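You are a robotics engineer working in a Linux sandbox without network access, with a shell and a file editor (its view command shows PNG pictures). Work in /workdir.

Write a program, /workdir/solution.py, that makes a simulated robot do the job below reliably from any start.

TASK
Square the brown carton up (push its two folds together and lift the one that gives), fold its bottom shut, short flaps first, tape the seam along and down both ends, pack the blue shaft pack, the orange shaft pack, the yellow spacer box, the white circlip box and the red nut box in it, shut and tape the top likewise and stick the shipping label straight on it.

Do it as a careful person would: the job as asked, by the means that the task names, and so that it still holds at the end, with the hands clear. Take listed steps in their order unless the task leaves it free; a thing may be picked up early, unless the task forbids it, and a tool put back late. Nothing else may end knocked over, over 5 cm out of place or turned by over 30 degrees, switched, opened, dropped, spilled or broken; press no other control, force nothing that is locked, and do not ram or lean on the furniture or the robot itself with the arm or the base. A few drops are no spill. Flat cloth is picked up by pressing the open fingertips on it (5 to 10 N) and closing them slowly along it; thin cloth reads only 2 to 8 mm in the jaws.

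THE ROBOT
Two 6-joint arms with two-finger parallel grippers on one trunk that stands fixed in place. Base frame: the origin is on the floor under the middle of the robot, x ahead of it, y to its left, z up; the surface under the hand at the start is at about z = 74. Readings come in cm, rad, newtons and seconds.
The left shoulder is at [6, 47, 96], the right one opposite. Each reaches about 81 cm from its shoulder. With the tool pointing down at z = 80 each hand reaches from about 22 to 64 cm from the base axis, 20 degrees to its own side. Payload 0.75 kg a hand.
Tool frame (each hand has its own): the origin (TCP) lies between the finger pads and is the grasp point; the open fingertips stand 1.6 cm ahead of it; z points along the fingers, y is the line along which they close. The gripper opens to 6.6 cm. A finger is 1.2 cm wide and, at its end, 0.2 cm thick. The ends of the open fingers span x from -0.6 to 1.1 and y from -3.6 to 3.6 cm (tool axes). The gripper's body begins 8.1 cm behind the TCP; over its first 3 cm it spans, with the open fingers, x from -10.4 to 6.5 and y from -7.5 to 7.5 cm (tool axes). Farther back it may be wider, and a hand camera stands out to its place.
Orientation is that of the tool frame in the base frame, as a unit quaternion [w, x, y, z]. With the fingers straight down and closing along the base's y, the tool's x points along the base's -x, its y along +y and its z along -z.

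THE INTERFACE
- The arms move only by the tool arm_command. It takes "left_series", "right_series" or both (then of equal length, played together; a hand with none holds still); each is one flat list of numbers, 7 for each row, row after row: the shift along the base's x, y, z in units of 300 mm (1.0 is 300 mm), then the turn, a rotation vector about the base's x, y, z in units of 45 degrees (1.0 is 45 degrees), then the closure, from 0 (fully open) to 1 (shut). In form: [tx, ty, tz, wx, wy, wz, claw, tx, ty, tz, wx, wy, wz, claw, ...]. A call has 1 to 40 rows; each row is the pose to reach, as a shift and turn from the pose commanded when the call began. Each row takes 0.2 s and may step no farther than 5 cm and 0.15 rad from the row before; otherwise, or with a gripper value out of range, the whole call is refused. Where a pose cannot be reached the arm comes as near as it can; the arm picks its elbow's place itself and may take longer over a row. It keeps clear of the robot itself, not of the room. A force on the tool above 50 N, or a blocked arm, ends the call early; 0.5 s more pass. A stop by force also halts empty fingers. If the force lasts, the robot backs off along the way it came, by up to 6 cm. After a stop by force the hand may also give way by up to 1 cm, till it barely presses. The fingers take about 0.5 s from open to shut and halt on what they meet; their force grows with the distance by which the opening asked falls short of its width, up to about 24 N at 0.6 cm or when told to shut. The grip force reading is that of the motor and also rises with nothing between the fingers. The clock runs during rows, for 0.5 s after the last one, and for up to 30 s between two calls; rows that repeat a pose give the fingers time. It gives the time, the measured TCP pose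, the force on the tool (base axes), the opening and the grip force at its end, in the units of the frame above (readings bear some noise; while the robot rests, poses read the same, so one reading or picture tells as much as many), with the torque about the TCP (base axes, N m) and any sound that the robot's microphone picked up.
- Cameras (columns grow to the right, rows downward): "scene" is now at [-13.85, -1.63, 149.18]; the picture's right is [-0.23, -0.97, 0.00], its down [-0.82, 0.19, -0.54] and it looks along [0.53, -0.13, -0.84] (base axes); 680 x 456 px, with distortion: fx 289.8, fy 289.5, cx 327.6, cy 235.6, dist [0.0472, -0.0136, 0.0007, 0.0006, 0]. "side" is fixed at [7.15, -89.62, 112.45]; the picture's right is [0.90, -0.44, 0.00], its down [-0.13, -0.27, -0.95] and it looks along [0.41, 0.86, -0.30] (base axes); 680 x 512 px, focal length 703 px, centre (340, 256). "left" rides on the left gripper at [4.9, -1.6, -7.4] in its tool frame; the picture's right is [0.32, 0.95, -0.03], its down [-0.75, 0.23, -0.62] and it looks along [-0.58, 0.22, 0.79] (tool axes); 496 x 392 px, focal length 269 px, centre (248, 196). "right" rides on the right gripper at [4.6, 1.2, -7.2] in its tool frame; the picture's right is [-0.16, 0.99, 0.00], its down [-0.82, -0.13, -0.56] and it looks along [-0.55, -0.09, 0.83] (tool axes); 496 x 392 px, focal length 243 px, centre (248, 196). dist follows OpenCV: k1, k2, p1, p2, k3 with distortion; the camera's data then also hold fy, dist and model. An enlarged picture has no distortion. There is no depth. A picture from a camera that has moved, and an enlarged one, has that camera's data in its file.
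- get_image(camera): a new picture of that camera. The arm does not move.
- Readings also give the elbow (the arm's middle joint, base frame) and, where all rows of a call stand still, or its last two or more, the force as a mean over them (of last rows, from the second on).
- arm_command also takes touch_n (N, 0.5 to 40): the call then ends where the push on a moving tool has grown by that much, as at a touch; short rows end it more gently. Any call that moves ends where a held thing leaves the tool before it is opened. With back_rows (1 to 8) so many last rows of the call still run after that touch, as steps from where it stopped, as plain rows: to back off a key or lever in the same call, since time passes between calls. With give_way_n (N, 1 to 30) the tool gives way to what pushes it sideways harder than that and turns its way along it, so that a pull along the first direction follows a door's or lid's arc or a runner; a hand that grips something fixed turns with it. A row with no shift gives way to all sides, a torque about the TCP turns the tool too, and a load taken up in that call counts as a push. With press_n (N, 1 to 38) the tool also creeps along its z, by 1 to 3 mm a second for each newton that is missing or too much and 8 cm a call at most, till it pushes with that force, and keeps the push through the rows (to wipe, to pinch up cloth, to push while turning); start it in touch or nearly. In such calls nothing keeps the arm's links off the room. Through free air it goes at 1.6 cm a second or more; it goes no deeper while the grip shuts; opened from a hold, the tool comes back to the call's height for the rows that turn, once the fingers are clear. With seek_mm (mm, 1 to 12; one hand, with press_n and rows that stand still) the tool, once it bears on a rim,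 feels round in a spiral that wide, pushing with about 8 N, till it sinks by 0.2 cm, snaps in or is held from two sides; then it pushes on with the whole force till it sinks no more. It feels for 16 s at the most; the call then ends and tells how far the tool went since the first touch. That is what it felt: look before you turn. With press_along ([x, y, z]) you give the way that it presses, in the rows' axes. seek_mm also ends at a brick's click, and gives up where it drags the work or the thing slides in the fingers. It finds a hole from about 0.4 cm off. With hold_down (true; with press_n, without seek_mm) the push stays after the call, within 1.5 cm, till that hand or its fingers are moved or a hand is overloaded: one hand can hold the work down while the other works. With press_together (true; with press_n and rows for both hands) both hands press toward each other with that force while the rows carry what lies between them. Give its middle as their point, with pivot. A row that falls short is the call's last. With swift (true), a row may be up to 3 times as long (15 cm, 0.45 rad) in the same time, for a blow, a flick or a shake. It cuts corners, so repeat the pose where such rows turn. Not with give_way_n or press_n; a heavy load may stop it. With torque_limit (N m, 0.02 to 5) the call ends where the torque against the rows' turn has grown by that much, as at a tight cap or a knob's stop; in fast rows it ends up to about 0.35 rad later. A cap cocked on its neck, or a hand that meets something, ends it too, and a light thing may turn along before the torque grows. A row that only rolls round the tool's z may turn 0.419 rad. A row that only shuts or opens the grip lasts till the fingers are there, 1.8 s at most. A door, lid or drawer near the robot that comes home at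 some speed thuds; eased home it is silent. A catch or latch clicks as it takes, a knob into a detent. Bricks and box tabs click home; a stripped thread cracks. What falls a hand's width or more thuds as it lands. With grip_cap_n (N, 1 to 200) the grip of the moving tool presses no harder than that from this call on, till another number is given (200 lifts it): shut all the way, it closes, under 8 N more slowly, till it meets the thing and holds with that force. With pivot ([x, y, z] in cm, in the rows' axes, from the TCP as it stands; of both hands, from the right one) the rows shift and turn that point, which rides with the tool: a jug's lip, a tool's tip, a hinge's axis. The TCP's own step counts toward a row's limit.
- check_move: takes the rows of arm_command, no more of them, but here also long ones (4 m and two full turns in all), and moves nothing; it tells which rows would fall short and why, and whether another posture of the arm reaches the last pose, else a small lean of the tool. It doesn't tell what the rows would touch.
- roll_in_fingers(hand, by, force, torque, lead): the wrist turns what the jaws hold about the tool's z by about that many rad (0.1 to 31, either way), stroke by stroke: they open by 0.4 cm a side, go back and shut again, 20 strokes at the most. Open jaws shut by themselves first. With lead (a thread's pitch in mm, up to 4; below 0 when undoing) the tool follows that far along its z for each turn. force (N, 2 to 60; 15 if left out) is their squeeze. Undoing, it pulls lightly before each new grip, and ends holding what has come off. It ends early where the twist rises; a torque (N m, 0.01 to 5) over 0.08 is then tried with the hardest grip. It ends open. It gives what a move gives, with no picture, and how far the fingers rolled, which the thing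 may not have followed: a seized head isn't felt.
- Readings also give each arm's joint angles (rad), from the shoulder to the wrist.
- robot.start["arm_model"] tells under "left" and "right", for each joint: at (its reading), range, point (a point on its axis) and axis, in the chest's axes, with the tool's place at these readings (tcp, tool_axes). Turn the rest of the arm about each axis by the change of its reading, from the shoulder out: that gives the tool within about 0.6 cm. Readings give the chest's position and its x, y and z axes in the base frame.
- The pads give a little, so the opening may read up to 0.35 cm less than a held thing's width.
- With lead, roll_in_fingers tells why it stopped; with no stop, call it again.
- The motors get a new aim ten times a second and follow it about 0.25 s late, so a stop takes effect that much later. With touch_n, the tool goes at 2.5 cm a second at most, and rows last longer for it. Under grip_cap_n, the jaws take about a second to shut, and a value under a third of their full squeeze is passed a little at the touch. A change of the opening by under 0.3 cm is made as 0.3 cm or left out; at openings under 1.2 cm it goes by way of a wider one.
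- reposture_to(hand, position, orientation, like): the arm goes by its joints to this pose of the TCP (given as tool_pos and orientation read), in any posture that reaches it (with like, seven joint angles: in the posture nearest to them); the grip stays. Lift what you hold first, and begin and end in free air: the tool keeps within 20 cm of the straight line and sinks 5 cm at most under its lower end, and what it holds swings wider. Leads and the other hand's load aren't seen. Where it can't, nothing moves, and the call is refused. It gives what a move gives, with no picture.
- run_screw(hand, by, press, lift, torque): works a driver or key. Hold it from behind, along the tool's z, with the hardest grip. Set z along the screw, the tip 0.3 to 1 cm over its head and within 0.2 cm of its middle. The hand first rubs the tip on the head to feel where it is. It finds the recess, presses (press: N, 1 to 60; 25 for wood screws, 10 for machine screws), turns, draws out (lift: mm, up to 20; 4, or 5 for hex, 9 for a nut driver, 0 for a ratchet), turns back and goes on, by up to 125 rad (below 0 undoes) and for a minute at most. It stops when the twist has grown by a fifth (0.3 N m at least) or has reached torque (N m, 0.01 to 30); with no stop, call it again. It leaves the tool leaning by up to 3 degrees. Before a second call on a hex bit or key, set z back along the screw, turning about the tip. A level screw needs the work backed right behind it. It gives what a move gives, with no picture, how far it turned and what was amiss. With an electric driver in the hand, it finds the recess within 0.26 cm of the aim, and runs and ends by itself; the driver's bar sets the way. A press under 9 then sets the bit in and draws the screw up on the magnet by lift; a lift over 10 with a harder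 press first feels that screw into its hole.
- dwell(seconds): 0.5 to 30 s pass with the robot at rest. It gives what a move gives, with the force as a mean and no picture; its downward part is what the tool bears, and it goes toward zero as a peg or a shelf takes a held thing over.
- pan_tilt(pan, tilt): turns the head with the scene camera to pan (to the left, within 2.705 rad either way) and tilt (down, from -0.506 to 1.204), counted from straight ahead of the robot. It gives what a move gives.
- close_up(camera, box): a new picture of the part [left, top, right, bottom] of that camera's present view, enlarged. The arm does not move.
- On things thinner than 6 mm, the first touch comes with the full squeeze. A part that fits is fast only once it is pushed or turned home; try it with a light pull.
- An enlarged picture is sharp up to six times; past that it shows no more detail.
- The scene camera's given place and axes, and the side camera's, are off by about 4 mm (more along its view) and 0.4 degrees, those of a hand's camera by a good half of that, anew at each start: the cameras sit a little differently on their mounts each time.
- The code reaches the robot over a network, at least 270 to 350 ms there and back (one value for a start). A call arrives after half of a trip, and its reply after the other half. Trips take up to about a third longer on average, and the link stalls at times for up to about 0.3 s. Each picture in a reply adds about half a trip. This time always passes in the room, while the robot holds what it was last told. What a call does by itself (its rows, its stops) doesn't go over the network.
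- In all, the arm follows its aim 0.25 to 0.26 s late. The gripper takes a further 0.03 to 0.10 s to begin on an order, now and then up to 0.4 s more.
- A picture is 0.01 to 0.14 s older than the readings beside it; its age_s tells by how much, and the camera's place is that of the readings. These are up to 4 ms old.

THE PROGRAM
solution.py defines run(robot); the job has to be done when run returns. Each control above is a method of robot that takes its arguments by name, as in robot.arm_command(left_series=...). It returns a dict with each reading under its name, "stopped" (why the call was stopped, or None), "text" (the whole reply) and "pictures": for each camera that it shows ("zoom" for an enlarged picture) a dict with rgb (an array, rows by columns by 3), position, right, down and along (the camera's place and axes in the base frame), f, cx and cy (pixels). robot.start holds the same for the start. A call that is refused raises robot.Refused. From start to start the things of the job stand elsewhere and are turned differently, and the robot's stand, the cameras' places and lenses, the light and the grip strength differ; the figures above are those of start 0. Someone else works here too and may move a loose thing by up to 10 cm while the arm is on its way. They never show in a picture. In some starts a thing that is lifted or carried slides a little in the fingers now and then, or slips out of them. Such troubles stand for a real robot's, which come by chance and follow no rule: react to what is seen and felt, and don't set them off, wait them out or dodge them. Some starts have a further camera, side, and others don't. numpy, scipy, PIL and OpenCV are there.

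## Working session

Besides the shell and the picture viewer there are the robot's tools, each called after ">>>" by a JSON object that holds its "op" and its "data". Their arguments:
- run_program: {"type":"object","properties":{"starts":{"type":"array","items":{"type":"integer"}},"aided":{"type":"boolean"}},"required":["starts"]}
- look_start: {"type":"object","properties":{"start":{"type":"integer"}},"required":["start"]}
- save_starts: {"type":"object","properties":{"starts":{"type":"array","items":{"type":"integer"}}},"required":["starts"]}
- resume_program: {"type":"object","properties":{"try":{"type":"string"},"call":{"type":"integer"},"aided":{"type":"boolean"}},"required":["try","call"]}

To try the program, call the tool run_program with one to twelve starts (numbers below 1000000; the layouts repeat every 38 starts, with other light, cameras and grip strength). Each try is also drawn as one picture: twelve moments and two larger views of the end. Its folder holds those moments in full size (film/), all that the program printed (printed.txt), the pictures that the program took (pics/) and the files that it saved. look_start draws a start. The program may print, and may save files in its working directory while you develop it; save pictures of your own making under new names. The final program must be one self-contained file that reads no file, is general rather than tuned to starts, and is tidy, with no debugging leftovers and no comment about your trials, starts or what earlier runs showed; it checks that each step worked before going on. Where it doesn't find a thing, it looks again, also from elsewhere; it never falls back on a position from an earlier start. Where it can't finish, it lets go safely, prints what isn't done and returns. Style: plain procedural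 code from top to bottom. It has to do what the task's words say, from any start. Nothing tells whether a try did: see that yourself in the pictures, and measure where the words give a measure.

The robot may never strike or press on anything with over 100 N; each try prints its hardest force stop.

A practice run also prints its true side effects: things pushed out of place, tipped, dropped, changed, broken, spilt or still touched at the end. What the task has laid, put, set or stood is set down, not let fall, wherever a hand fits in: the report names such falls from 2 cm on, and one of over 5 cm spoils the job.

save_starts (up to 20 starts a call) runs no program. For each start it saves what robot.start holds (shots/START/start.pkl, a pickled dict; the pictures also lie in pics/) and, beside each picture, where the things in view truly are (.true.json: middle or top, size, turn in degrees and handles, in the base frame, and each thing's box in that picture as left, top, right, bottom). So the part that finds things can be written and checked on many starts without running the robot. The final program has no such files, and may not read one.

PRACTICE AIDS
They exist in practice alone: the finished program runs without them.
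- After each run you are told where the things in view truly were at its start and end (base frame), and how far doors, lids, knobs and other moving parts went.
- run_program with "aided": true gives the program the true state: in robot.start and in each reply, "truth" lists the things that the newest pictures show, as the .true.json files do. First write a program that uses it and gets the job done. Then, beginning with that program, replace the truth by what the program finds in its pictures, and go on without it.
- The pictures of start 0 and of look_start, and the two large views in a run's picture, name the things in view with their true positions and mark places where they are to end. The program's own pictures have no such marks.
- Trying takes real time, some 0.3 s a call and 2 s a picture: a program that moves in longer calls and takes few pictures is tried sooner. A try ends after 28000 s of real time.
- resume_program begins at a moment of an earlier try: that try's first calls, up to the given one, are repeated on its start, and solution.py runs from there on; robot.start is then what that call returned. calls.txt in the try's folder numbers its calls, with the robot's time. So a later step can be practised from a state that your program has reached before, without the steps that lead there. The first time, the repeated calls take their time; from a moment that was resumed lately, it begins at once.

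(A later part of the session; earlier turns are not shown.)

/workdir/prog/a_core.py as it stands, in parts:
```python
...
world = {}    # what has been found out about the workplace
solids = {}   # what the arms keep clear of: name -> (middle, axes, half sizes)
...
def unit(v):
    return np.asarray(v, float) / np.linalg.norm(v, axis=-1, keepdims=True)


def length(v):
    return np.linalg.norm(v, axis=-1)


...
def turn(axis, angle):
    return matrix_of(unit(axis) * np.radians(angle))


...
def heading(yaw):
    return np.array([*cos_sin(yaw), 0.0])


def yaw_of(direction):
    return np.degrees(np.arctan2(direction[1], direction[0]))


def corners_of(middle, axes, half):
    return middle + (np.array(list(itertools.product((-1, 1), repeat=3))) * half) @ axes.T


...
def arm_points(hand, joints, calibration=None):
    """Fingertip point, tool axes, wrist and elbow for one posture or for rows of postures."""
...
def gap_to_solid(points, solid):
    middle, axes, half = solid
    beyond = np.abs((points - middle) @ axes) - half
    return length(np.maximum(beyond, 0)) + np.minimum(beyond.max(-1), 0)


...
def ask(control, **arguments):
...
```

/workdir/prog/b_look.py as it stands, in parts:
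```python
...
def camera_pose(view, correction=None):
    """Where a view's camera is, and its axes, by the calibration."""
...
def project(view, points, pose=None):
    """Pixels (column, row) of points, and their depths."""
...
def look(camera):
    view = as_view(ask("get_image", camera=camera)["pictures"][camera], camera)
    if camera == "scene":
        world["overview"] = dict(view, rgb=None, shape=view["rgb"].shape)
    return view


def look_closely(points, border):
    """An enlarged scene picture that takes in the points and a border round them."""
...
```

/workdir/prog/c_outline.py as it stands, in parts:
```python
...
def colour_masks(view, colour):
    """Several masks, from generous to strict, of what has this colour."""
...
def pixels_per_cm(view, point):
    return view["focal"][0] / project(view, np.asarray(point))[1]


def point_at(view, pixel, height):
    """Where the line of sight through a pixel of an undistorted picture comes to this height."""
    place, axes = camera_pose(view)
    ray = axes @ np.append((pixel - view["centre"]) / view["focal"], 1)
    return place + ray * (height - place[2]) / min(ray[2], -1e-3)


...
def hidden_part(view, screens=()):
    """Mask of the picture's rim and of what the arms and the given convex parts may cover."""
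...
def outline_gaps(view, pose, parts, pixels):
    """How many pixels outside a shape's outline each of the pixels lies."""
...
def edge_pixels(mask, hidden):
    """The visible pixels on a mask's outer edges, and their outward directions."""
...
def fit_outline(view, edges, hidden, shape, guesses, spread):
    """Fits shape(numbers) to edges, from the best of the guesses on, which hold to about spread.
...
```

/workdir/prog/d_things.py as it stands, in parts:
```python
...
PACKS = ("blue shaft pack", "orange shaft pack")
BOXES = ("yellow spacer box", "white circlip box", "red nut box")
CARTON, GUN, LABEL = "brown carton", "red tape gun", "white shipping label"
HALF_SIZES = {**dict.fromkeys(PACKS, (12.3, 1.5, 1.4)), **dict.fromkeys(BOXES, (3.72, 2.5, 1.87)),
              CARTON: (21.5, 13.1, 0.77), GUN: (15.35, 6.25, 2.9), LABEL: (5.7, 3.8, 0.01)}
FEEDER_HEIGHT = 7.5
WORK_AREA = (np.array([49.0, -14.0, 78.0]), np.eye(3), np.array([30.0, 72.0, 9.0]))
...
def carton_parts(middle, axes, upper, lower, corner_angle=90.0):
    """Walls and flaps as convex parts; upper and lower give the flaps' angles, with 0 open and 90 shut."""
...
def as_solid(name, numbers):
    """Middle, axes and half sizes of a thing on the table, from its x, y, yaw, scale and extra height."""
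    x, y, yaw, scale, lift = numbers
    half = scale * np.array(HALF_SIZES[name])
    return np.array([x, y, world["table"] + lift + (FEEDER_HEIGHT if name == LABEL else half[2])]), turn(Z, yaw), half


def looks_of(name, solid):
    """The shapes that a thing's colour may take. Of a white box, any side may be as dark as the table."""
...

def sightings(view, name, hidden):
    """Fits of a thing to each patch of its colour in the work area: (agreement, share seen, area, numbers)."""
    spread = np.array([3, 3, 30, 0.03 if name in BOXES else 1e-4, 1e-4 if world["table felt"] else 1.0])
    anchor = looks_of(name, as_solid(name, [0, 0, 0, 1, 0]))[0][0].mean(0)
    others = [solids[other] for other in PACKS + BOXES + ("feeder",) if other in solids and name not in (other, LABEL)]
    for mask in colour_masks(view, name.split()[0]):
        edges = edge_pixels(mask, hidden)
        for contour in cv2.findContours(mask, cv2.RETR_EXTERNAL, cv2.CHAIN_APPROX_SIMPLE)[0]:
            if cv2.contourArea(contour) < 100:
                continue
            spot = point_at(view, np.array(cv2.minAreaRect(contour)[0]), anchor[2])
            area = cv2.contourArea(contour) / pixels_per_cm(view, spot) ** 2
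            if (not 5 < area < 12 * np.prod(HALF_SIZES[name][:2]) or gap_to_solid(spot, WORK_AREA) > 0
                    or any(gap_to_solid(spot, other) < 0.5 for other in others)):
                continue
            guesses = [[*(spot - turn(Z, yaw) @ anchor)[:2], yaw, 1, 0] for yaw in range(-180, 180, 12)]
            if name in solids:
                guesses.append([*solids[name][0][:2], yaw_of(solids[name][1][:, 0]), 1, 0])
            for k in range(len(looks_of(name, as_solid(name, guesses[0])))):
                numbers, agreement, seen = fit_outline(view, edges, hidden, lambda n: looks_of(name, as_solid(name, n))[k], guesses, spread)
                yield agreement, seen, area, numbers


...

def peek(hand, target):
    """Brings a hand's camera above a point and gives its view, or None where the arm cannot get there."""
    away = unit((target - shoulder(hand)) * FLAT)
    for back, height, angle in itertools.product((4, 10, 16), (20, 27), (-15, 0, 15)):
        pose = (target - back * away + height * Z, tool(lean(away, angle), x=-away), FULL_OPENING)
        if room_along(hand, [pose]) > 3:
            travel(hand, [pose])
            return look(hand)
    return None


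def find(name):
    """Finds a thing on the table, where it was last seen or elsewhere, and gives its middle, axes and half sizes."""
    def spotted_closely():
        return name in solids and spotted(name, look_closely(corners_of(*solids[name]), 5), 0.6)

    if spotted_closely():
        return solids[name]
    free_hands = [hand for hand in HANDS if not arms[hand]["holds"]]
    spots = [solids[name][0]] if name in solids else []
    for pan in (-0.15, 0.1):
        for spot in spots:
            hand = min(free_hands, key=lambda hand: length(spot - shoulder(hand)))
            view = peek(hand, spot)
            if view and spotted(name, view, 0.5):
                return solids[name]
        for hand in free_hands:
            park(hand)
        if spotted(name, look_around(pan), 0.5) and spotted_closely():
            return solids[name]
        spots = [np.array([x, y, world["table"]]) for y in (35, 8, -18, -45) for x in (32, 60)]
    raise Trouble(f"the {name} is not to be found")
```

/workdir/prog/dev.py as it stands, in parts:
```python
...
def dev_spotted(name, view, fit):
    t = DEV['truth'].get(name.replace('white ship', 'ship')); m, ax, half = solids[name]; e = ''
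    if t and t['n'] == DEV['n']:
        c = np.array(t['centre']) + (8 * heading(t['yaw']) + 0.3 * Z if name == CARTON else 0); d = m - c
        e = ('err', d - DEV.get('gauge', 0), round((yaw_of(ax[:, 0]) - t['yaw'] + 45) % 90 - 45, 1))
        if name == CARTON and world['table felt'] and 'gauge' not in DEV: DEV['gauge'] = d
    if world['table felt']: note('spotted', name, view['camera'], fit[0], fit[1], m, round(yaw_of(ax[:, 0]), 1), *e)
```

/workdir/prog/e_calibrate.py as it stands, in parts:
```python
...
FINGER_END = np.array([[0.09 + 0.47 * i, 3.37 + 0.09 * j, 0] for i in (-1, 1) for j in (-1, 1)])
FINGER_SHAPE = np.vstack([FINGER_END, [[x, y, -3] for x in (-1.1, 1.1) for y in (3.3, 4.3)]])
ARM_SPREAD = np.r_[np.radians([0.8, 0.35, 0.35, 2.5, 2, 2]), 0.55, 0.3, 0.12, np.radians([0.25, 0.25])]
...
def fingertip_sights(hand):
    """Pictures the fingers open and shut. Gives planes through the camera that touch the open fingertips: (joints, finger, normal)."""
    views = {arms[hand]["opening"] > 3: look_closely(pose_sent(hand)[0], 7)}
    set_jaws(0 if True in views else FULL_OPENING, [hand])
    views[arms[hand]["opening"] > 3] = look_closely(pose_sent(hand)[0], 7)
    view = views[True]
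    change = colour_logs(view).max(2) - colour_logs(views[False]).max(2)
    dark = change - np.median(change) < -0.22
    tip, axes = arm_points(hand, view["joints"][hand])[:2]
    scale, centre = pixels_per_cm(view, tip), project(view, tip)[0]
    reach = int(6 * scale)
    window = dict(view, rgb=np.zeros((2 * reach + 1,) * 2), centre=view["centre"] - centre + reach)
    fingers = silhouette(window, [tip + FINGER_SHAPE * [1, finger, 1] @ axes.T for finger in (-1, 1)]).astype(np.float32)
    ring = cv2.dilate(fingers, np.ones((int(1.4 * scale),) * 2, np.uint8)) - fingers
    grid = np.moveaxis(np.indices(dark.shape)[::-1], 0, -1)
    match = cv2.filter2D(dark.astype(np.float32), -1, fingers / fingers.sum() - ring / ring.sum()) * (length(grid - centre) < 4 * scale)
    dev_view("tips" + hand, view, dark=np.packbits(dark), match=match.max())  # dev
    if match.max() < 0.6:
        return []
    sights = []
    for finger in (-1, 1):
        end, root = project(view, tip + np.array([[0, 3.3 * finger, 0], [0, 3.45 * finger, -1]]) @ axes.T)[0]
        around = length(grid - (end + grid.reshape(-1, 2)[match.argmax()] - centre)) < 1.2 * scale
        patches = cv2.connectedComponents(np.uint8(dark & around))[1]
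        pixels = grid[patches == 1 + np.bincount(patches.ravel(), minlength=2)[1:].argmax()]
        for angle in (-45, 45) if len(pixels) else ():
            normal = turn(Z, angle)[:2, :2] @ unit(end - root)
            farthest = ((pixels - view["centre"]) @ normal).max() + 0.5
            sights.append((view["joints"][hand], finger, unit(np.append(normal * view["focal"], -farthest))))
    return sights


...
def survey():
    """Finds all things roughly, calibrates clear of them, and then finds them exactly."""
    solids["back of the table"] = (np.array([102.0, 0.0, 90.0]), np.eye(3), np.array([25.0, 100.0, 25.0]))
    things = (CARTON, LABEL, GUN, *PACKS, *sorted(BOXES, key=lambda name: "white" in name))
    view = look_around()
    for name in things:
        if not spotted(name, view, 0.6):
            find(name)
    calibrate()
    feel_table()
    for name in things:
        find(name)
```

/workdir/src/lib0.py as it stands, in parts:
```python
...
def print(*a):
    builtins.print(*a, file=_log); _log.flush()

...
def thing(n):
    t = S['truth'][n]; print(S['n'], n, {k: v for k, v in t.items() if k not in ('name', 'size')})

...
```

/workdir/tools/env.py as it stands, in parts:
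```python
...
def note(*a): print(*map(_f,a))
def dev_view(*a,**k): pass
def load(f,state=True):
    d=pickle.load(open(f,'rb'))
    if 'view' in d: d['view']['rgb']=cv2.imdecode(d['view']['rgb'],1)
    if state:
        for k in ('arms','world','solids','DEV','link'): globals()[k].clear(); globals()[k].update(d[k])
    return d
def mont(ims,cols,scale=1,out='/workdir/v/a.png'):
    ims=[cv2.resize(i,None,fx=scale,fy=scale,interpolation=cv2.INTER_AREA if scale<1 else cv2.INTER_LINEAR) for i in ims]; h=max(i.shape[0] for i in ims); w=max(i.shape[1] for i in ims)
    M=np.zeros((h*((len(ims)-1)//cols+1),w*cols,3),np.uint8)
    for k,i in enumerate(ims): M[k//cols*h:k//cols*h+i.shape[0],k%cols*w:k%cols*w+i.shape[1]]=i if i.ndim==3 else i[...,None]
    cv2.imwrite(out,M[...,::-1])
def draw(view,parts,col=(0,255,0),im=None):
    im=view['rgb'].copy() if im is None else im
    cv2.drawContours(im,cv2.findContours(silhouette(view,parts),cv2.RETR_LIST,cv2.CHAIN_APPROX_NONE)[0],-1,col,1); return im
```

```bash
cd /workdir && for d in runs/062*; do echo $d; cut -c1-300 $d/log.txt; done
```

```text
runs/062_start20
7 not spotted yellow spacer box scene
10 not spotted yellow spacer box scene
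12 not spotted red nut box scene
16 not spotted red nut box scene
122 calibration {left:(20 0.12 0) right:(40 0.31 2)} [ 1.   0.4  0.9 -1.7  0.2  0.2 -0.6 -0.7 -0.4  0.9 -0.2  0.7 -0.1  0.6 -0.2 -0.1 -0.2  0.3  1.3  0.2 -0.2  0.2  0.2 -0.7  0.8 -0.1 -0.5 -0.6]
150 calibration {left:(40 0.24 1) right:(40 0.31 2)} [ 1.   0.3  0.7 -1.7  0.4  0.4 -0.6 -0.6 -0.6  0.7 -0.4  0.7 -0.1  0.6 -0.2 -0.1 -0.2  0.2  1.3  0.3  0.1  0.3  0.2 -0.8  1.   0.1 -0.4 -0.6]
154 touch l p [45.   10.95 74.99] dp [ 0.37 -0.47  0.91] dR [-0.8 -0.7  0.1] F [-9.4  6.  12.6] w 0.0
154 table 73.54 by size 73.21
157 spotted brown carton scene 0.88 0.88 [44.03 -8.19 74.31] -91.80 err [-0.19  0.6  -0.09] 0.20
158 spotted white shipping label scene 1.00 1.00 [53.5  31.84 81.04] 1.60 err [-0.41  0.03 -0.07] 0.60
159 spotted red tape gun scene 0.92 0.92 [ 50.05 -44.25  76.44] 2.80
160 spotted blue shaft pack scene 1.00 1.00 [ 64.07 -23.77  74.94] -83.80 err [-0.04  0.23 -0.07] 0.20
161 spotted orange shaft pack scene 1.00 1.00 [63.24  8.11 74.94] -89.40 err [-0.27  0.11 -0.07] 0.60
162 spotted yellow spacer box scene 1.00 1.00 [42.28 38.17 75.33] -41.50 err [-0.43 -0.04  0.01] 0.50
163 spotted red nut box scene 1.00 1.00 [43.18 28.92 75.34] -168.00 err [-0.43 -0.08  0.02] -0.00
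164 spotted white circlip box scene 1.00 1.00 [29.83 18.99 75.34] -76.60 err [-0.28 -0.11  0.03] 0.40
164 CKPT end t 341.20 cpu 17.19
runs/062_start21
7 not spotted yellow spacer box scene
10 not spotted yellow spacer box scene
12 not spotted yellow spacer box left
14 not spotted yellow spacer box left
16 not spotted red nut box scene
20 not spotted red nut box scene
124 calibration {left:(20 0.10 0) right:(28 0.27 1)} [ 0.3  0.2  0.7 -0.2 -0.6 -0.  -0.7  0.1  0.2 -0.1 -0.1 -0.7 -0.3 -0.1  0.6  0.8  0.2  0.5 -0.  -0.   0.5  0.6  0.1 -0.1 -0.5 -1.3 -0.7 -0.2]
179 calibration {left:(40 0.20 0) right:(48 0.20 1)} [ 0.3  0.1  1.  -0.2 -0.6 -0.1 -0.7 -0.   0.1  0.2 -0.4 -0.8 -0.7  0.5  0.5  0.8  0.2  0.6  0.2  0.   0.4  0.9  0.1 -0.2 -0.6 -1.2 -0.6 -0.3]
183 touch l p [49.34  5.2  74.66] dp [ 0.22 -0.48  1.03] dR [-0.8 -0.7  0.1] F [-10.3   8.9  11.7] w 0.0
183 table 73.21 by size 72.76
186 spotted brown carton scene 0.83 0.83 [ 48.   -13.96  73.98] -92.70 err [0.02 0.03 0.08] 0.30
187 spotted white shipping label scene 1.00 1.00 [50.48 33.33 80.71] -24.00 err [-0.13 -0.   -0.17] 0.00
188 spotted red tape gun scene 0.89 0.89 [ 59.15 -44.14  76.11] 7.80
189 spotted blue shaft pack scene 1.00 1.00 [67.31 14.08 74.61] -84.90 err [-0.31 -0.06 -0.17] 0.10
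190 spotted orange shaft pack scene 0.92 0.92 [ 69.7  -17.92  74.61] -90.20 err [-0.22  0.05 -0.17] -0.20
191 spotted yellow spacer box scene 1.00 1.00 [32.88 18.18 74.96] -167.40 err [-0.13  0.05 -0.22] -0.40
192 spotted red nut box scene 1.00 1.00 [37.04 37.42 74.96] -147.60 err [-0.17  0.09 -0.22] 0.40
193 spotted white circlip box scene 1.00 1.00 [36.84 27.06 74.96] -18.90 err [-0.18  0.03 -0.22] 0.10
193 CKPT end t 400.20 cpu 16.54
runs/062_start27
7 not spotted yellow spacer box scene
10 not spotted yellow spacer box scene
12 not spotted yellow spacer box left
14 not spotted yellow spacer box left
16 not spotted red nut box scene
20 not spotted red nut box scene
22 not spotted red nut box left
24 not spotted red nut box left
130 calibration {left:(40 0.15 0) right:(24 0.25 0)} [-0.   0.4 -0.6 -0.4 -0.9  1.2 -0.7 -0.2  0.1  0.1 -1.1 -0.7  0.  -1.7  1.1 -1.3  1.3 -0.7 -0.6 -0.3  0.1  0.3  0.9  0.9  0.7 -0.5  0.1  0.6]
155 calibration {left:(40 0.14 0) right:(40 0.30 0)} [ 0.   0.4 -0.6 -0.4 -0.9  1.2 -0.8 -0.3  0.1  0.1 -0.9 -0.7  0.3 -1.3  1.  -1.3  1.3 -0.7 -0.5 -0.3  0.2 -0.1  0.9  0.9  0.7 -0.5  0.4  0.6]
159 touch l p [38.8  -3.26 75.12] dp [ 0.23 -0.44  0.75] dR [-0.7 -0.4  0.1] F [-5.8  8.   8.7] w 0.0
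159 table 73.67 by size 73.51
162 spotted brown carton scene 0.90 0.90 [ 38.28 -22.39  74.44] -90.80 err [0.82 0.21 0.24] 0.20
163 spotted white shipping label scene 1.00 1.00 [63.58 16.15 81.17] -0.80 err [-0.24  0.14 -0.17] 0.20
164 spotted red tape gun scene 0.90 0.90 [ 45.86 -59.45  76.57] 68.10 err [ 0.04 -0.36 -0.17] 0.10
165 spotted blue shaft pack scene 1.00 1.00 [60.25 -3.58 75.07] -71.60 err [-0.16  0.11 -0.17] 0.40
166 spotted orange shaft pack scene 1.00 1.00 [ 58.98 -29.42  75.07] -89.10 err [-0.04  0.07 -0.17] -0.10
167 spotted yellow spacer box scene 1.00 1.00 [46.84 10.26 75.51] -8.00 err [-0.27  0.04 -0.04] -0.00
168 spotted red nut box scene 1.00 1.00 [32.16  7.38 75.52] -165.30 err [-0.26  0.07 -0.22] 1.70
169 spotted white circlip box scene 1.00 1.00 [46.43 20.06 75.52] -109.10 err [-0.49 -0.05 -0.02] 0.90
169 CKPT end t 317.50 cpu 14.81
```

```bash
cd /workdir && cat > /tmp/a.py <<'E'
exec(open('/workdir/tools/env.py').read())
ims=[]
for f in sorted(glob.glob('runs/062_start20/view_*tipsleft.pkl'))[:8]:
    d=load(f); v=d['view']; sh=v['rgb'].shape[:2]; m=np.unpackbits(d['dark'])[:sh[0]*sh[1]].reshape(sh)*255; print(round(d['match'],2),v['openings'],end=' ')
    ims+=[v['rgb'],m]
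d=load(glob.glob('runs/062_start27/view_0007_spot_yellow*')[0]); ims+=[d['view']['rgb']]+[m*255 for m in colour_masks(d['view'],'yellow')]
mont(ims,4,0.45)
E
python3 /tmp/a.py
```

```text
0.52 {'left': 6.6, 'right': 6.6} 0.39 {'left': 6.59, 'right': 6.6} 0.56 {'left': 6.59, 'right': 6.6} 0.65 {'left': 6.57, 'right': 6.6} 0.73 {'left': 6.57, 'right': 6.6} 0.64 {'left': 6.57, 'right': 6.6} 0.59 {'left': 6.57, 'right': 6.6} 0.55 {'left': 6.57, 'right': 6.6} 
```

View /workdir/v/a.png

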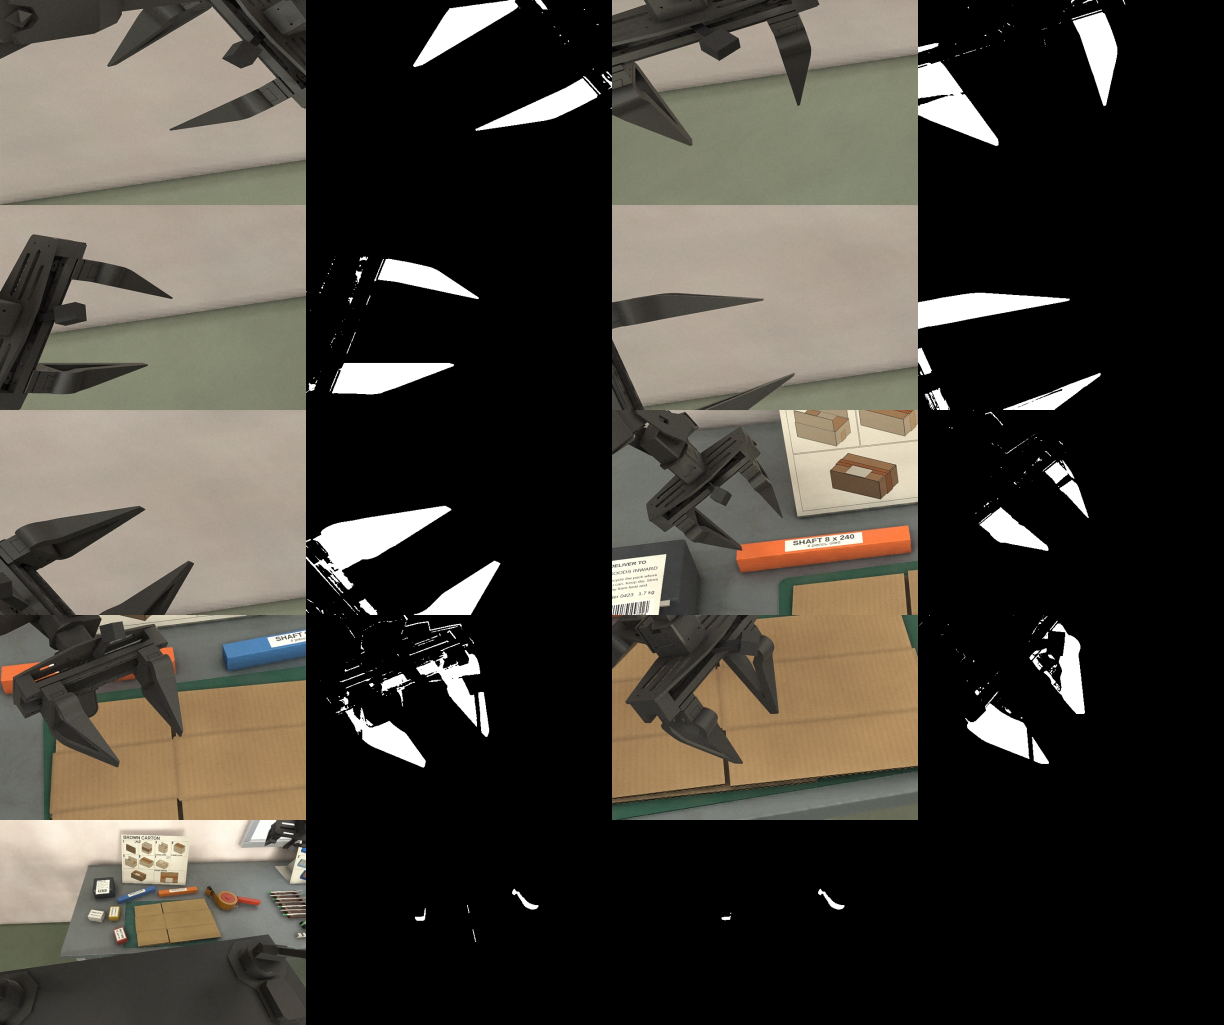

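```bash
cd /workdir && cat > /tmp/a.py <<'E'
exec(open('/workdir/tools/env.py').read())
D=[]
for s in (20,21,27):
    fs=sorted(glob.glob(f'runs/062_start{s}/view_*tips*.pkl')); ds=[load(f,False) for f in fs]; load(glob.glob(f'runs/062_start{s}/state*')[0])
    for d in ds:
        v=d['view']; h=d['tag'][4:]; sh=v['rgb'].shape[:2]; m=np.unpackbits(d['dark'])[:sh[0]*sh[1]].reshape(sh); tip,ax=arm_points(h,v['joints'][h])[:2]
        hid=np.ones(sh,bool); hid[3:-3,3:-3]=False; P=edge_pixels(cv2.medianBlur(m,3),hid)[0][::4]; sc=pixels_per_cm(v,tip)
        for sg in (-1,1):
            e,r=project(v,tip+np.array([[0,3.3*sg,0],[0,4*sg,-5]])@ax.T)[0]; t=(P-e)@unit(r-e)/length(r-e); o=np.abs((P-e)@(unit(r-e)@[[0,1],[-1,0]]))/sc
            D.append((v,camera_pose(v),tip,ax,sg,sc,P[(t>-0.1)&(t<0.85)&(o<0.8+2.2*t)]))
def shape(g): return np.vstack([FINGER_END,[[g[0],3.3,-5],[g[1],3.3,-5],[g[2],g[4],-5],[g[3],g[4],-5]]])
def f(g): return np.concatenate([outline_gaps(v,po,[tip+shape(g)*[1,sg,1]@ax.T],P)/sc for v,po,tip,ax,sg,sc,P in D])
r=least_squares(f,[-2,2,-1.5,1.5,5],loss='cauchy',f_scale=0.08); print(r.x,np.median(abs(r.fun)))
E
python3 /tmp/a.py
```

```text
[-1.26  0.35 -2.33  1.61  5.66] 0.05278681806871894
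```

```bash
cd /workdir && python3 - <<'E'
s=open('prog/e_calibrate.py').read()
s=s.replace('[[x, y, -3] for x in (-1.1, 1.1) for y in (3.3, 4.3)]','[[-0.9, 3.3, -3], [0.5, 3.3, -3], [-1.55, 4.8, -3], [1.2, 4.8, -3]]').replace('match.max() < 0.6','match.max() < 0.45')
s=s.replace('dark = change - np.median(change) < -0.22','dark = cv2.medianBlur(np.uint8(change - np.median(change) < -0.22), 3) > 0')
s=s.replace('''        patches = cv2.connectedComponents(np.uint8(dark & around))[1]
        pixels = grid[patches == 1 + np.bincount(patches.ravel(), minlength=2)[1:].argmax()]
''','''        patches = cv2.connectedComponents(np.uint8(dark & around))[1]
        pixels = grid[(patches > 0) & (np.bincount(patches.ravel())[patches] > 30)]
''')
s=s.replace('''    view = look_around()
    for name in things:
        if not spotted(name, view, 0.6):
            find(name)''','''    views = look_around()
    for name in things:
        if not searched_out(name, views):
            find(name)''')
open('prog/e_calibrate.py','w').write(s)
s=open('prog/d_things.py').read()
a=s.index('def sightings'); b=s.index('def peek')
s=s[:a]+'''def sightings(name, view):
    """Fits of a thing to each patch of its colour in the work area: (merit, agreement, share seen, numbers)."""
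    standing = CARTON in solids and solids[CARTON][2][2] > 2
    hidden = hidden_part(view, [corners_of(*solids[CARTON])] if standing else [])
    spread = np.array([3, 3, 30, 0.03 if name in BOXES else 1e-4, 1e-4 if world["table felt"] else 1.0])
    anchor = looks_of(name, as_solid(name, [0, 0, 0, 1, 0]))[0][0].mean(0)
    others = [solids[other] for other in PACKS + BOXES + ("feeder",) if other in solids and name not in (other, LABEL)]
    for mask in colour_masks(view, name.split()[0]):
        edges = edge_pixels(mask, hidden)
        for contour in cv2.findContours(mask, cv2.RETR_EXTERNAL, cv2.CHAIN_APPROX_SIMPLE)[0]:
            if cv2.contourArea(contour) < 100:
                continue
            spot = point_at(view, np.array(cv2.minAreaRect(contour)[0]), anchor[2])
            area = cv2.contourArea(cv2.convexHull(contour)) / pixels_per_cm(view, spot) ** 2
            if (not 5 < area < 12 * np.prod(HALF_SIZES[name][:2]) or gap_to_solid(spot, WORK_AREA) > 0
                    or any(gap_to_solid(spot, other) < 0.5 for other in others)):
                continue
            guesses = [[*(spot - turn(Z, yaw) @ anchor)[:2], yaw, 1, 0] for yaw in range(-180, 180, 12)]
            if name in solids and gap_to_solid(spot, solids[name]) < 1:
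                guesses.append([*solids[name][0][:2], yaw_of(solids[name][1][:, 0]), 1, 0])
            for k in range(len(looks_of(name, as_solid(name, guesses[0])))):
                numbers, agreement, seen = fit_outline(view, edges, hidden, lambda n: looks_of(name, as_solid(name, n))[k], guesses, spread)
                yield agreement ** 2 * seen * area ** 0.15, agreement, seen, numbers


def spotted(name, view, least_seen):
    """Looks for a thing in one view and, if enough of its outline shows, notes where it is."""
    fits = [fit for fit in sightings(name, view) if fit[1] > 0.7 and fit[2] > least_seen]
    dev_view("spot_" + name.split()[0] + name.split()[-1], view)  # dev
    if not fits:
        note("not spotted", name, view["camera"])  # dev
        return False
    numbers = max(fits, key=lambda fit: fit[0])[3]
    if name != GUN and heading(numbers[2]) @ (X if name == LABEL else -Y) < 0:
        numbers[2] += 180
    solids[name] = middle, axes, _ = as_solid(name, numbers)
    dev_spotted(name, view, max(fits, key=lambda fit: fit[0])[1:])  # dev
    if name == LABEL:
        solids["feeder"] = (middle + axes @ [2.6, 0, -FEEDER_HEIGHT / 2], axes, np.array([6, 6, FEEDER_HEIGHT / 2]))
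    return True


def look_around(pan=-0.15):
    """Turns the head to the work area and gives views of its left, middle and right part."""
    ask("pan_tilt", pan=pan, tilt=0.85)
    look("scene")
    middle, axes, half = WORK_AREA
    return [look_closely(corners_of(middle + y * Y, axes, [half[0] - 4, half[1] - 42, 0]), 0) for y in (0, 40, -40)]


def searched_out(name, views):
    """Looks closely at the likeliest patches in wide views until one of them is the thing."""
    fits = sorted((fit for view in views for fit in sightings(name, view)), key=lambda fit: -fit[0])
    tried = []
    for solid in (as_solid(name, fit[3]) for fit in fits):
        if len(tried) < 4 and all(length(solid[0] - place) > 6 for place in tried):
            tried.append(solid[0])
            if spotted(name, look_closely(corners_of(*solid), 5), 0.6):
                return True
    return False


'''+s[b:]
s=s.replace('''    def spotted_closely():
        return name in solids and spotted(name, look_closely(corners_of(*solids[name]), 5), 0.6)

    if spotted_closely():''','''    if name in solids and spotted(name, look_closely(corners_of(*solids[name]), 5), 0.6):''')
s=s.replace('if spotted(name, look_around(pan), 0.5) and spotted_closely():','if searched_out(name, look_around(pan)):')
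open('prog/d_things.py','w').write(s)
E
cat > /tmp/a.py <<'E'
exec(open('/workdir/tools/env.py').read())
ims=[]
for s in (20,21,27):
    f=sorted(glob.glob(f'runs/062_start{s}/view_*spot_browncarton.pkl'))[-1]; v=load(f)['view']; spotted(CARTON,v,.5); m,ax,_=solids[CARTON]
    ims.append(draw(v,carton_parts(m,ax@turn(X,90),[0]*4,[0]*4,2))[60:400,40:640])
ims=[cv2.resize(i,None,fx=2,fy=2) for i in ims[:2]]
mont(ims,1,1)
E
python3 /tmp/a.py
```

```text
spotted brown carton scene 0.88 0.88 [44.03 -8.19 74.31] -91.80 err [-0.19  0.6  -0.09] 0.20
spotted brown carton scene 0.83 0.83 [ 48.   -13.96  73.98] -92.70 err [0.02 0.03 0.08] 0.30
spotted brown carton scene 0.90 0.90 [ 38.28 -22.39  74.44] -90.80 err [0.82 0.21 0.24] 0.20
```

View /workdir/v/a.png

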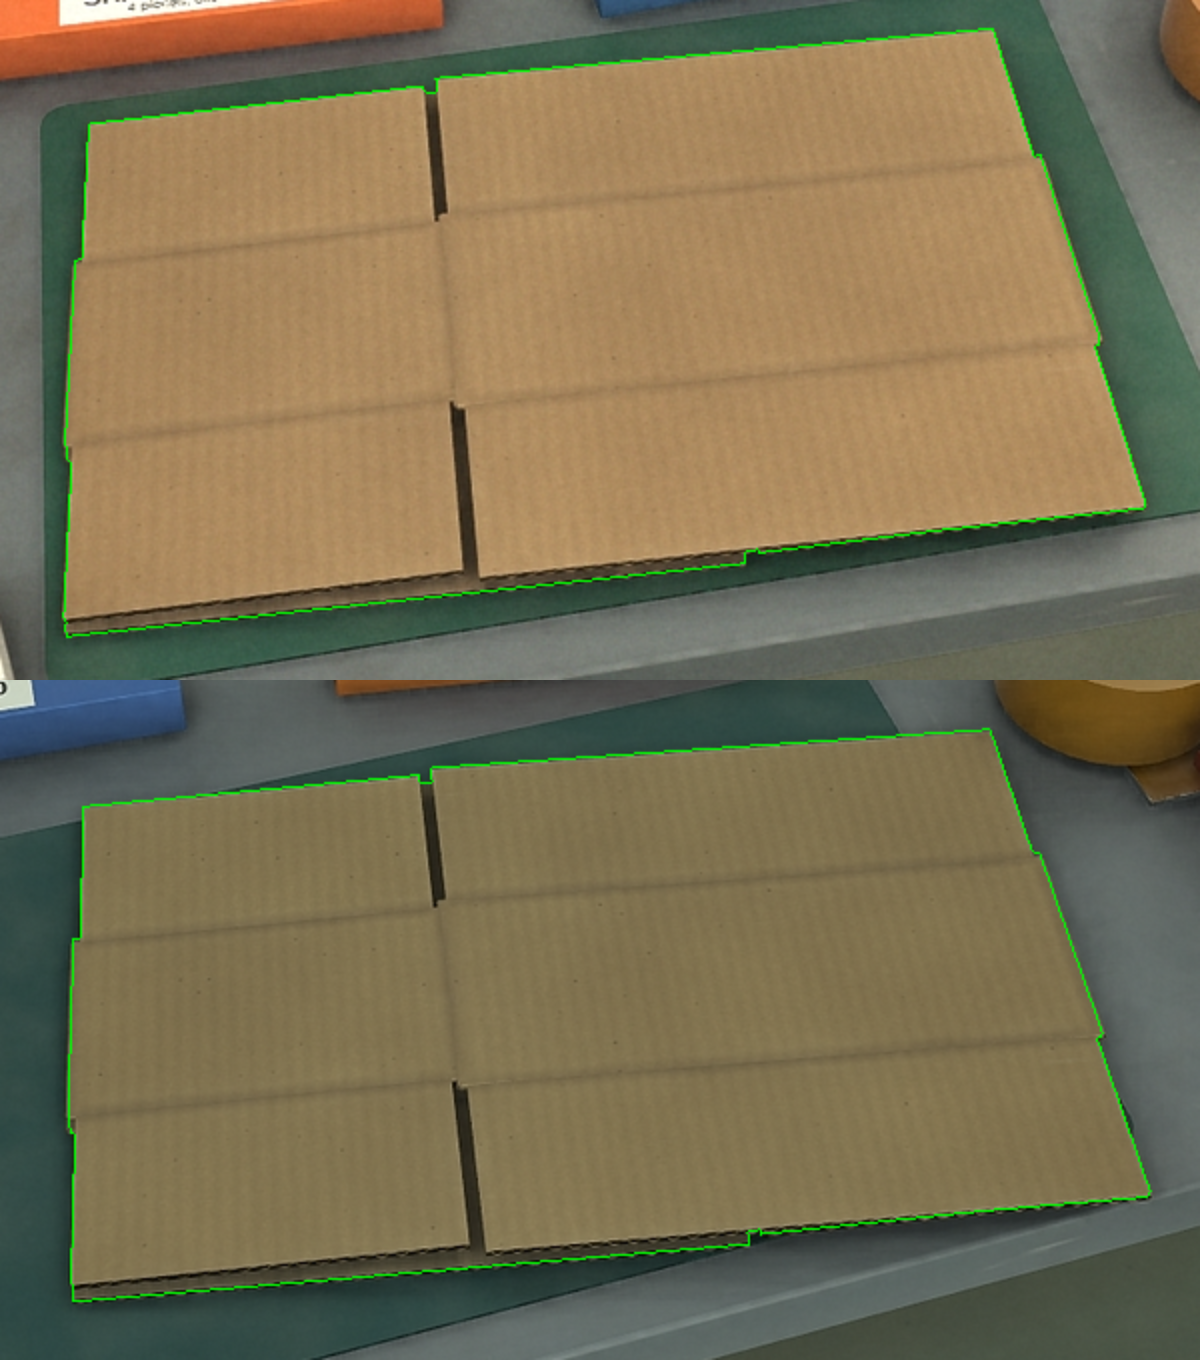

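```bash
cd /workdir && sed -n '212,222p' src/lib0.py; for d in runs/018* runs/029*; do echo $d; grep -v "^swing\|^Hold\|text" $d/log.txt 2>/dev/null | cut -c1-210 | head -24; done
```

```text
def wall():
    image('scene'); angles()
    T=S['truth']
    for k in ('back','left','right'):
        t=T.get(f'brown carton {k} wall')
        if t and t['n']==S['n']: return 180-t['now'] if k=='back' else t['now']
    return 0
def gap(tag):
    u,C=S['u'],S['C']; l,r=tip('left')-C,tip('right')-C
    print(tag,'L',round(l@u,2),round(l[2],2),'R',round(r@u,2),round(r[2],2),'dist',np.linalg.norm(l-r).round(2),'defl',((pose('left')[0]-want('left'))@u).round(2),((pose('right')[0]-want('right'))@u).round(2),'F',(force('left')@u).round(1),force('left')[2],(force('right')@u).round(1),force('right')[2])

runs/018_start20
lean L -14.57 1.03 R 18.14 15.69 dist 35.85 defl -0.42 0.24 F 0.4 -1.0 7.6 5.9
90 L -14.8 0.95 R 14.16 16.25 dist 32.76 defl -0.66 0.41 F -2.5 -3.1 12.2 9.0
24  carton [44.3, -0.7, 74.3] -93.0 1  {'backT': 0.0, 'backwall': 89.0, 'frontB': 0.1, 'leftB': 0.0, 'leftT': 0.0, 'leftwall': 91.0, 'rightB': -0.0, 'rightT': -0.0, 'rightwall': 91.0}
CKPT 24  t= 33.4
26  carton [44.2, -0.6, 74.1] -93.0 0  {'backB': 0.0, 'backT': 0.0, 'backwall': 89.0, 'frontB': 0.1, 'frontT': -0.0, 'leftwall': 91.0, 'rightB': -0.0, 'rightT': -0.0, 'rightwall': 91.0}
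CKPT 26  t= 37.9
105 L -39.34 31.46 R 9.46 15.67 dist 51.29 defl -0.2 -0.14 F 1.9 -5.2 5.8 5.9
CKPT 27  t= 40.7
28  carton [44.2, -0.7, 74.1] -93.0 0  {'backB': 0.0, 'backT': 0.0, 'backwall': 72.9, 'frontB': 0.1, 'frontT': -0.0, 'leftwall': 107.1, 'rightB': -0.0, 'rightT': -0.0, 'rightwall': 107.1}
120 L -39.34 31.46 R 5.69 13.32 dist 48.55 defl -0.2 -0.06 F 2.5 -5.0 8.2 2.8
CKPT 29  t= 43.5
30  carton [43.7, -1.7, 74.1] -93.0 0  {'backB': 0.0, 'backT': 0.0, 'backwall': 53.3, 'frontB': 0.1, 'frontT': 0.0, 'leftwall': 126.7, 'rightB': -0.0, 'rightT': -0.0, 'rightwall': 126.7}
135 L -39.34 31.46 R 2.36 11.79 dist 46.1 defl -0.2 -0.07 F 2.4 -5.6 12.5 9.9
CKPT 31  t= 46.3
32  carton [44.2, -0.2, 74.1] -92.0 0  {'backB': 0.0, 'backT': 0.0, 'backwall': 45.0, 'frontB': 0.1, 'frontT': 0.0, 'rightB': -0.0, 'rightT': -0.0, 'rightwall': 135.0}
120 L -39.34 31.46 R 5.82 13.65 dist 48.55 defl -0.2 0.06 F 2.2 -5.2 -10.2 -0.5
35  carton [43.7, -1.2, 74.1] -93.0 0  {'backB': 0.0, 'backT': 0.0, 'backwall': 56.0, 'frontB': 0.1, 'frontT': 0.0, 'leftwall': 124.0, 'rightB': -0.0, 'rightT': -0.0, 'rightwall': 124.0}
105 L -39.34 31.47 R 9.57 15.39 dist 51.49 defl -0.2 -0.04 F 1.6 -5.4 -8.7 -0.7
37  carton [43.7, -1.3, 74.1] -93.0 0  {'backB': 0.0, 'backT': 0.0, 'backwall': 70.5, 'frontB': 0.1, 'frontT': 0.0, 'leftwall': 109.5, 'rightB': -0.0, 'rightT': -0.0, 'rightwall': 109.5}
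39  carton [43.7, -1.3, 74.1] -93.0 0  {'backB': 0.0, 'backT': 0.0, 'backwall': 90.5, 'frontB': 0.1, 'frontT': 0.0, 'leftwall': 89.5, 'rightB': -0.0, 'rightT': -0.0, 'rightwall': 89.5}
41  carton [43.7, -1.3, 74.1] -93.0 0  {'backB': 0.0, 'backT': 0.0, 'backwall': 94.3, 'frontB': 0.1, 'frontT': 0.0, 'leftwall': 85.7, 'rightB': -0.0, 'rightT': -0.0, 'rightwall': 85.7}
CKPT 42  t= 65.6
runs/029_start20
43  carton [43.7, -1.3, 74.1] -93.0 0  {'backB': 0.0, 'backT': 0.0, 'backwall': 94.3, 'frontB': 0.1, 'frontT': 0.0, 'leftwall': 85.7, 'rightB': -0.0, 'rightT': -0.0, 'rightwall': 85.7}
goj left [-0.07  0.16  1.44  0.56  1.6   1.46] [ 1.44 -0.07  2.33 -1.31  1.22  2.18]
goj right [0.65 0.45 1.4  0.34 1.07 2.12] [ 1.53 -0.05  2.32 -1.28  1.36  2.25]
  ! 46 ["right hand out of reach, approached as far as the arm can: row 9 (row 9: the arm would meet the robot's body; short by 1.0 cm and 0.0 rad)"]
```

```bash
cd /workdir && for f in $(grep -l "^lift L" runs/0[12]*/log.txt runs/0[12]*/printed.txt 2>/dev/null); do echo $f; grep -E "^(down|push|lift|75|90) L|carton \[" $f | sed -E "s/'[a-z]*[BT]': -?[0-9.]+,? ?//g" | cut -c1-130 | head -14; done
```

```text
runs/013_start20/log.txt
down L -15.2 0.51 R 31.11 0.17 dist 46.31 defl -0.2 0.11 F -9.0 18.0 4.4 14.3
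push L -14.31 0.71 R 30.01 0.61 dist 44.32 defl -1.29 0.99 F -21.9 14.7 13.6 8.1
lift L -14.26 0.72 R 29.59 4.52 dist 44.01 defl -1.25 1.07 F -17.7 12.2 10.2 -6.4
13  carton [44.6, -0.6, 74.4] -93.0 1  {'backwall': 168.1, 'leftwall': 12.0, }
runs/027_start21/log.txt
down L -15.04 0.25 R 31.07 -0.13 dist 46.11 defl -0.04 0.07 F -16.3 16.9 1.3 8.8
push L -14.46 0.36 R 29.91 0.43 dist 44.37 defl -1.43 0.9 F -23.4 14.7 9.6 3.5
lift L -14.46 0.36 R 29.64 4.21 dist 44.27 defl -1.43 1.12 F -22.7 13.8 8.1 -6.3
10  carton [48.7, -5.5, 74.8] -94.0 5  {'backwall': 177.4, 'leftwall': 2.6}
runs/027_start3/log.txt
down L -14.75 0.4 R 31.1 -0.15 dist 45.86 defl 0.23 0.11 F -2.3 10.3 2.5 9.6
push L -13.89 0.26 R 29.77 0.48 dist 43.67 defl -0.87 0.77 F -14.9 5.4 10.1 6.4
lift L -13.99 0.26 R 29.51 4.24 dist 43.68 defl -0.97 1.0 F -15.0 6.8 9.8 -5.7
10  carton [44.7, -4.1, 76.5] -93.0 5  {'backwall': 178.0, 'leftwall': 2.0, 'rightwall': 2.0}
runs/028_start21/log.txt
down L -14.96 0.33 R 31.1 -0.13 dist 46.06 defl 0.04 0.1 F -17.6 17.8 1.1 7.5
push L -14.5 0.37 R 29.85 0.5 dist 44.35 defl -1.48 0.84 F -23.3 13.7 9.2 4.4
lift L -13.78 0.38 R 28.63 4.37 dist 42.6 defl -0.77 0.12 F -12.0 7.6 -0.0 -7.0
10  carton [48.6, -6.3, 73.6] -93.0 0  {'backwall': 178.0, 'leftwall': 2.0}
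push L -13.05 0.34 R 27.89 4.38 dist 41.14 defl -0.54 0.08 F -12.7 6.2 1.2 -2.1
12  carton [48.4, -7.0, 73.6] -93.0 0  {'backwall': 178.0, 'leftwall': 2.0}
push L -12.88 0.37 R 27.25 4.39 dist 40.34 defl -0.86 0.15 F -9.8 5.6 2.5 3.2
14  carton [48.5, -7.2, 73.6] -93.0 0  {'backwall': 178.0, 'leftwall': 2.0}
push L -12.24 0.31 R 26.48 4.2 dist 38.91 defl -0.72 0.07 F -11.0 5.4 1.7 3.9
16  carton [48.4, -8.0, 73.6] -93.0 0  {'backwall': 178.0, 'leftwall': 2.0}
push L -11.67 0.4 R 25.81 4.23 dist 37.68 defl -0.66 0.1 F -14.8 7.7 2.3 2.3
18  carton [48.4, -8.4, 73.6] -93.0 0  {'backwall': 178.0, 'leftwall': 2.0}
push L -11.34 0.37 R 25.14 4.19 dist 36.68 defl -0.82 0.13 F -14.8 8.3 3.4 3.3
runs/028_start3/log.txt
down L -14.68 0.4 R 31.09 -0.16 dist 45.78 defl 0.3 0.1 F -3.1 10.5 2.7 11.0
push L -13.91 0.26 R 29.77 0.48 dist 43.68 defl -0.88 0.76 F -14.0 5.9 10.1 8.2
lift L -13.97 0.21 R 29.51 4.24 dist 43.67 defl -0.95 1.0 F -14.5 6.6 9.8 -5.9
10  carton [44.8, -4.1, 76.5] -93.0 5  {'backwall': 178.0, 'leftwall': 2.0, 'rightwall': 2.0}
push L -14.02 0.28 R 29.44 4.3 dist 43.64 defl -1.49 1.61 F -21.3 8.5 17.6 1.2
12  carton [45.2, -4.0, 76.5] -93.0 5  {'backwall': 178.0, 'leftwall': 2.0, 'rightwall': 2.0}
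push L -14.09 0.21 R 29.29 3.99 dist 43.55 defl -2.05 2.15 F -24.4 9.4 20.6 3.2
14  carton [45.6, -4.0, 75.3] -93.0 0  {'backwall': 165.1, 'leftwall': 14.9, 'rightwall': 14.9}
75 L -14.38 0.23 R 17.63 15.47 dist 35.46 defl -0.54 0.25 F 4.2 -4.7 8.9 7.5
90 L -14.72 0.84 R 13.41 16.01 dist 31.95 defl -0.53 -0.1 F 0.7 -4.1 6.7 9.3
21  carton [45.1, -4.0, 75.3] -93.0 0  {'backwall': 88.7, 'rightwall': 91.3}
23  carton [45.0, -2.2, 75.5] -92.0 1  {'backwall': 45.8, 'rightwall': 134.2}
27  carton [44.8, -1.0, 75.3] -92.0 0  {'backwall': 105.7, 'leftwall': 74.3, 'rightwall': 74.3}
32  carton [45.0, -1.7, 75.3] -92.0 0  {'backwall': 90.1, 'leftwall': 89.9, 'rightwall': 89.9}
```

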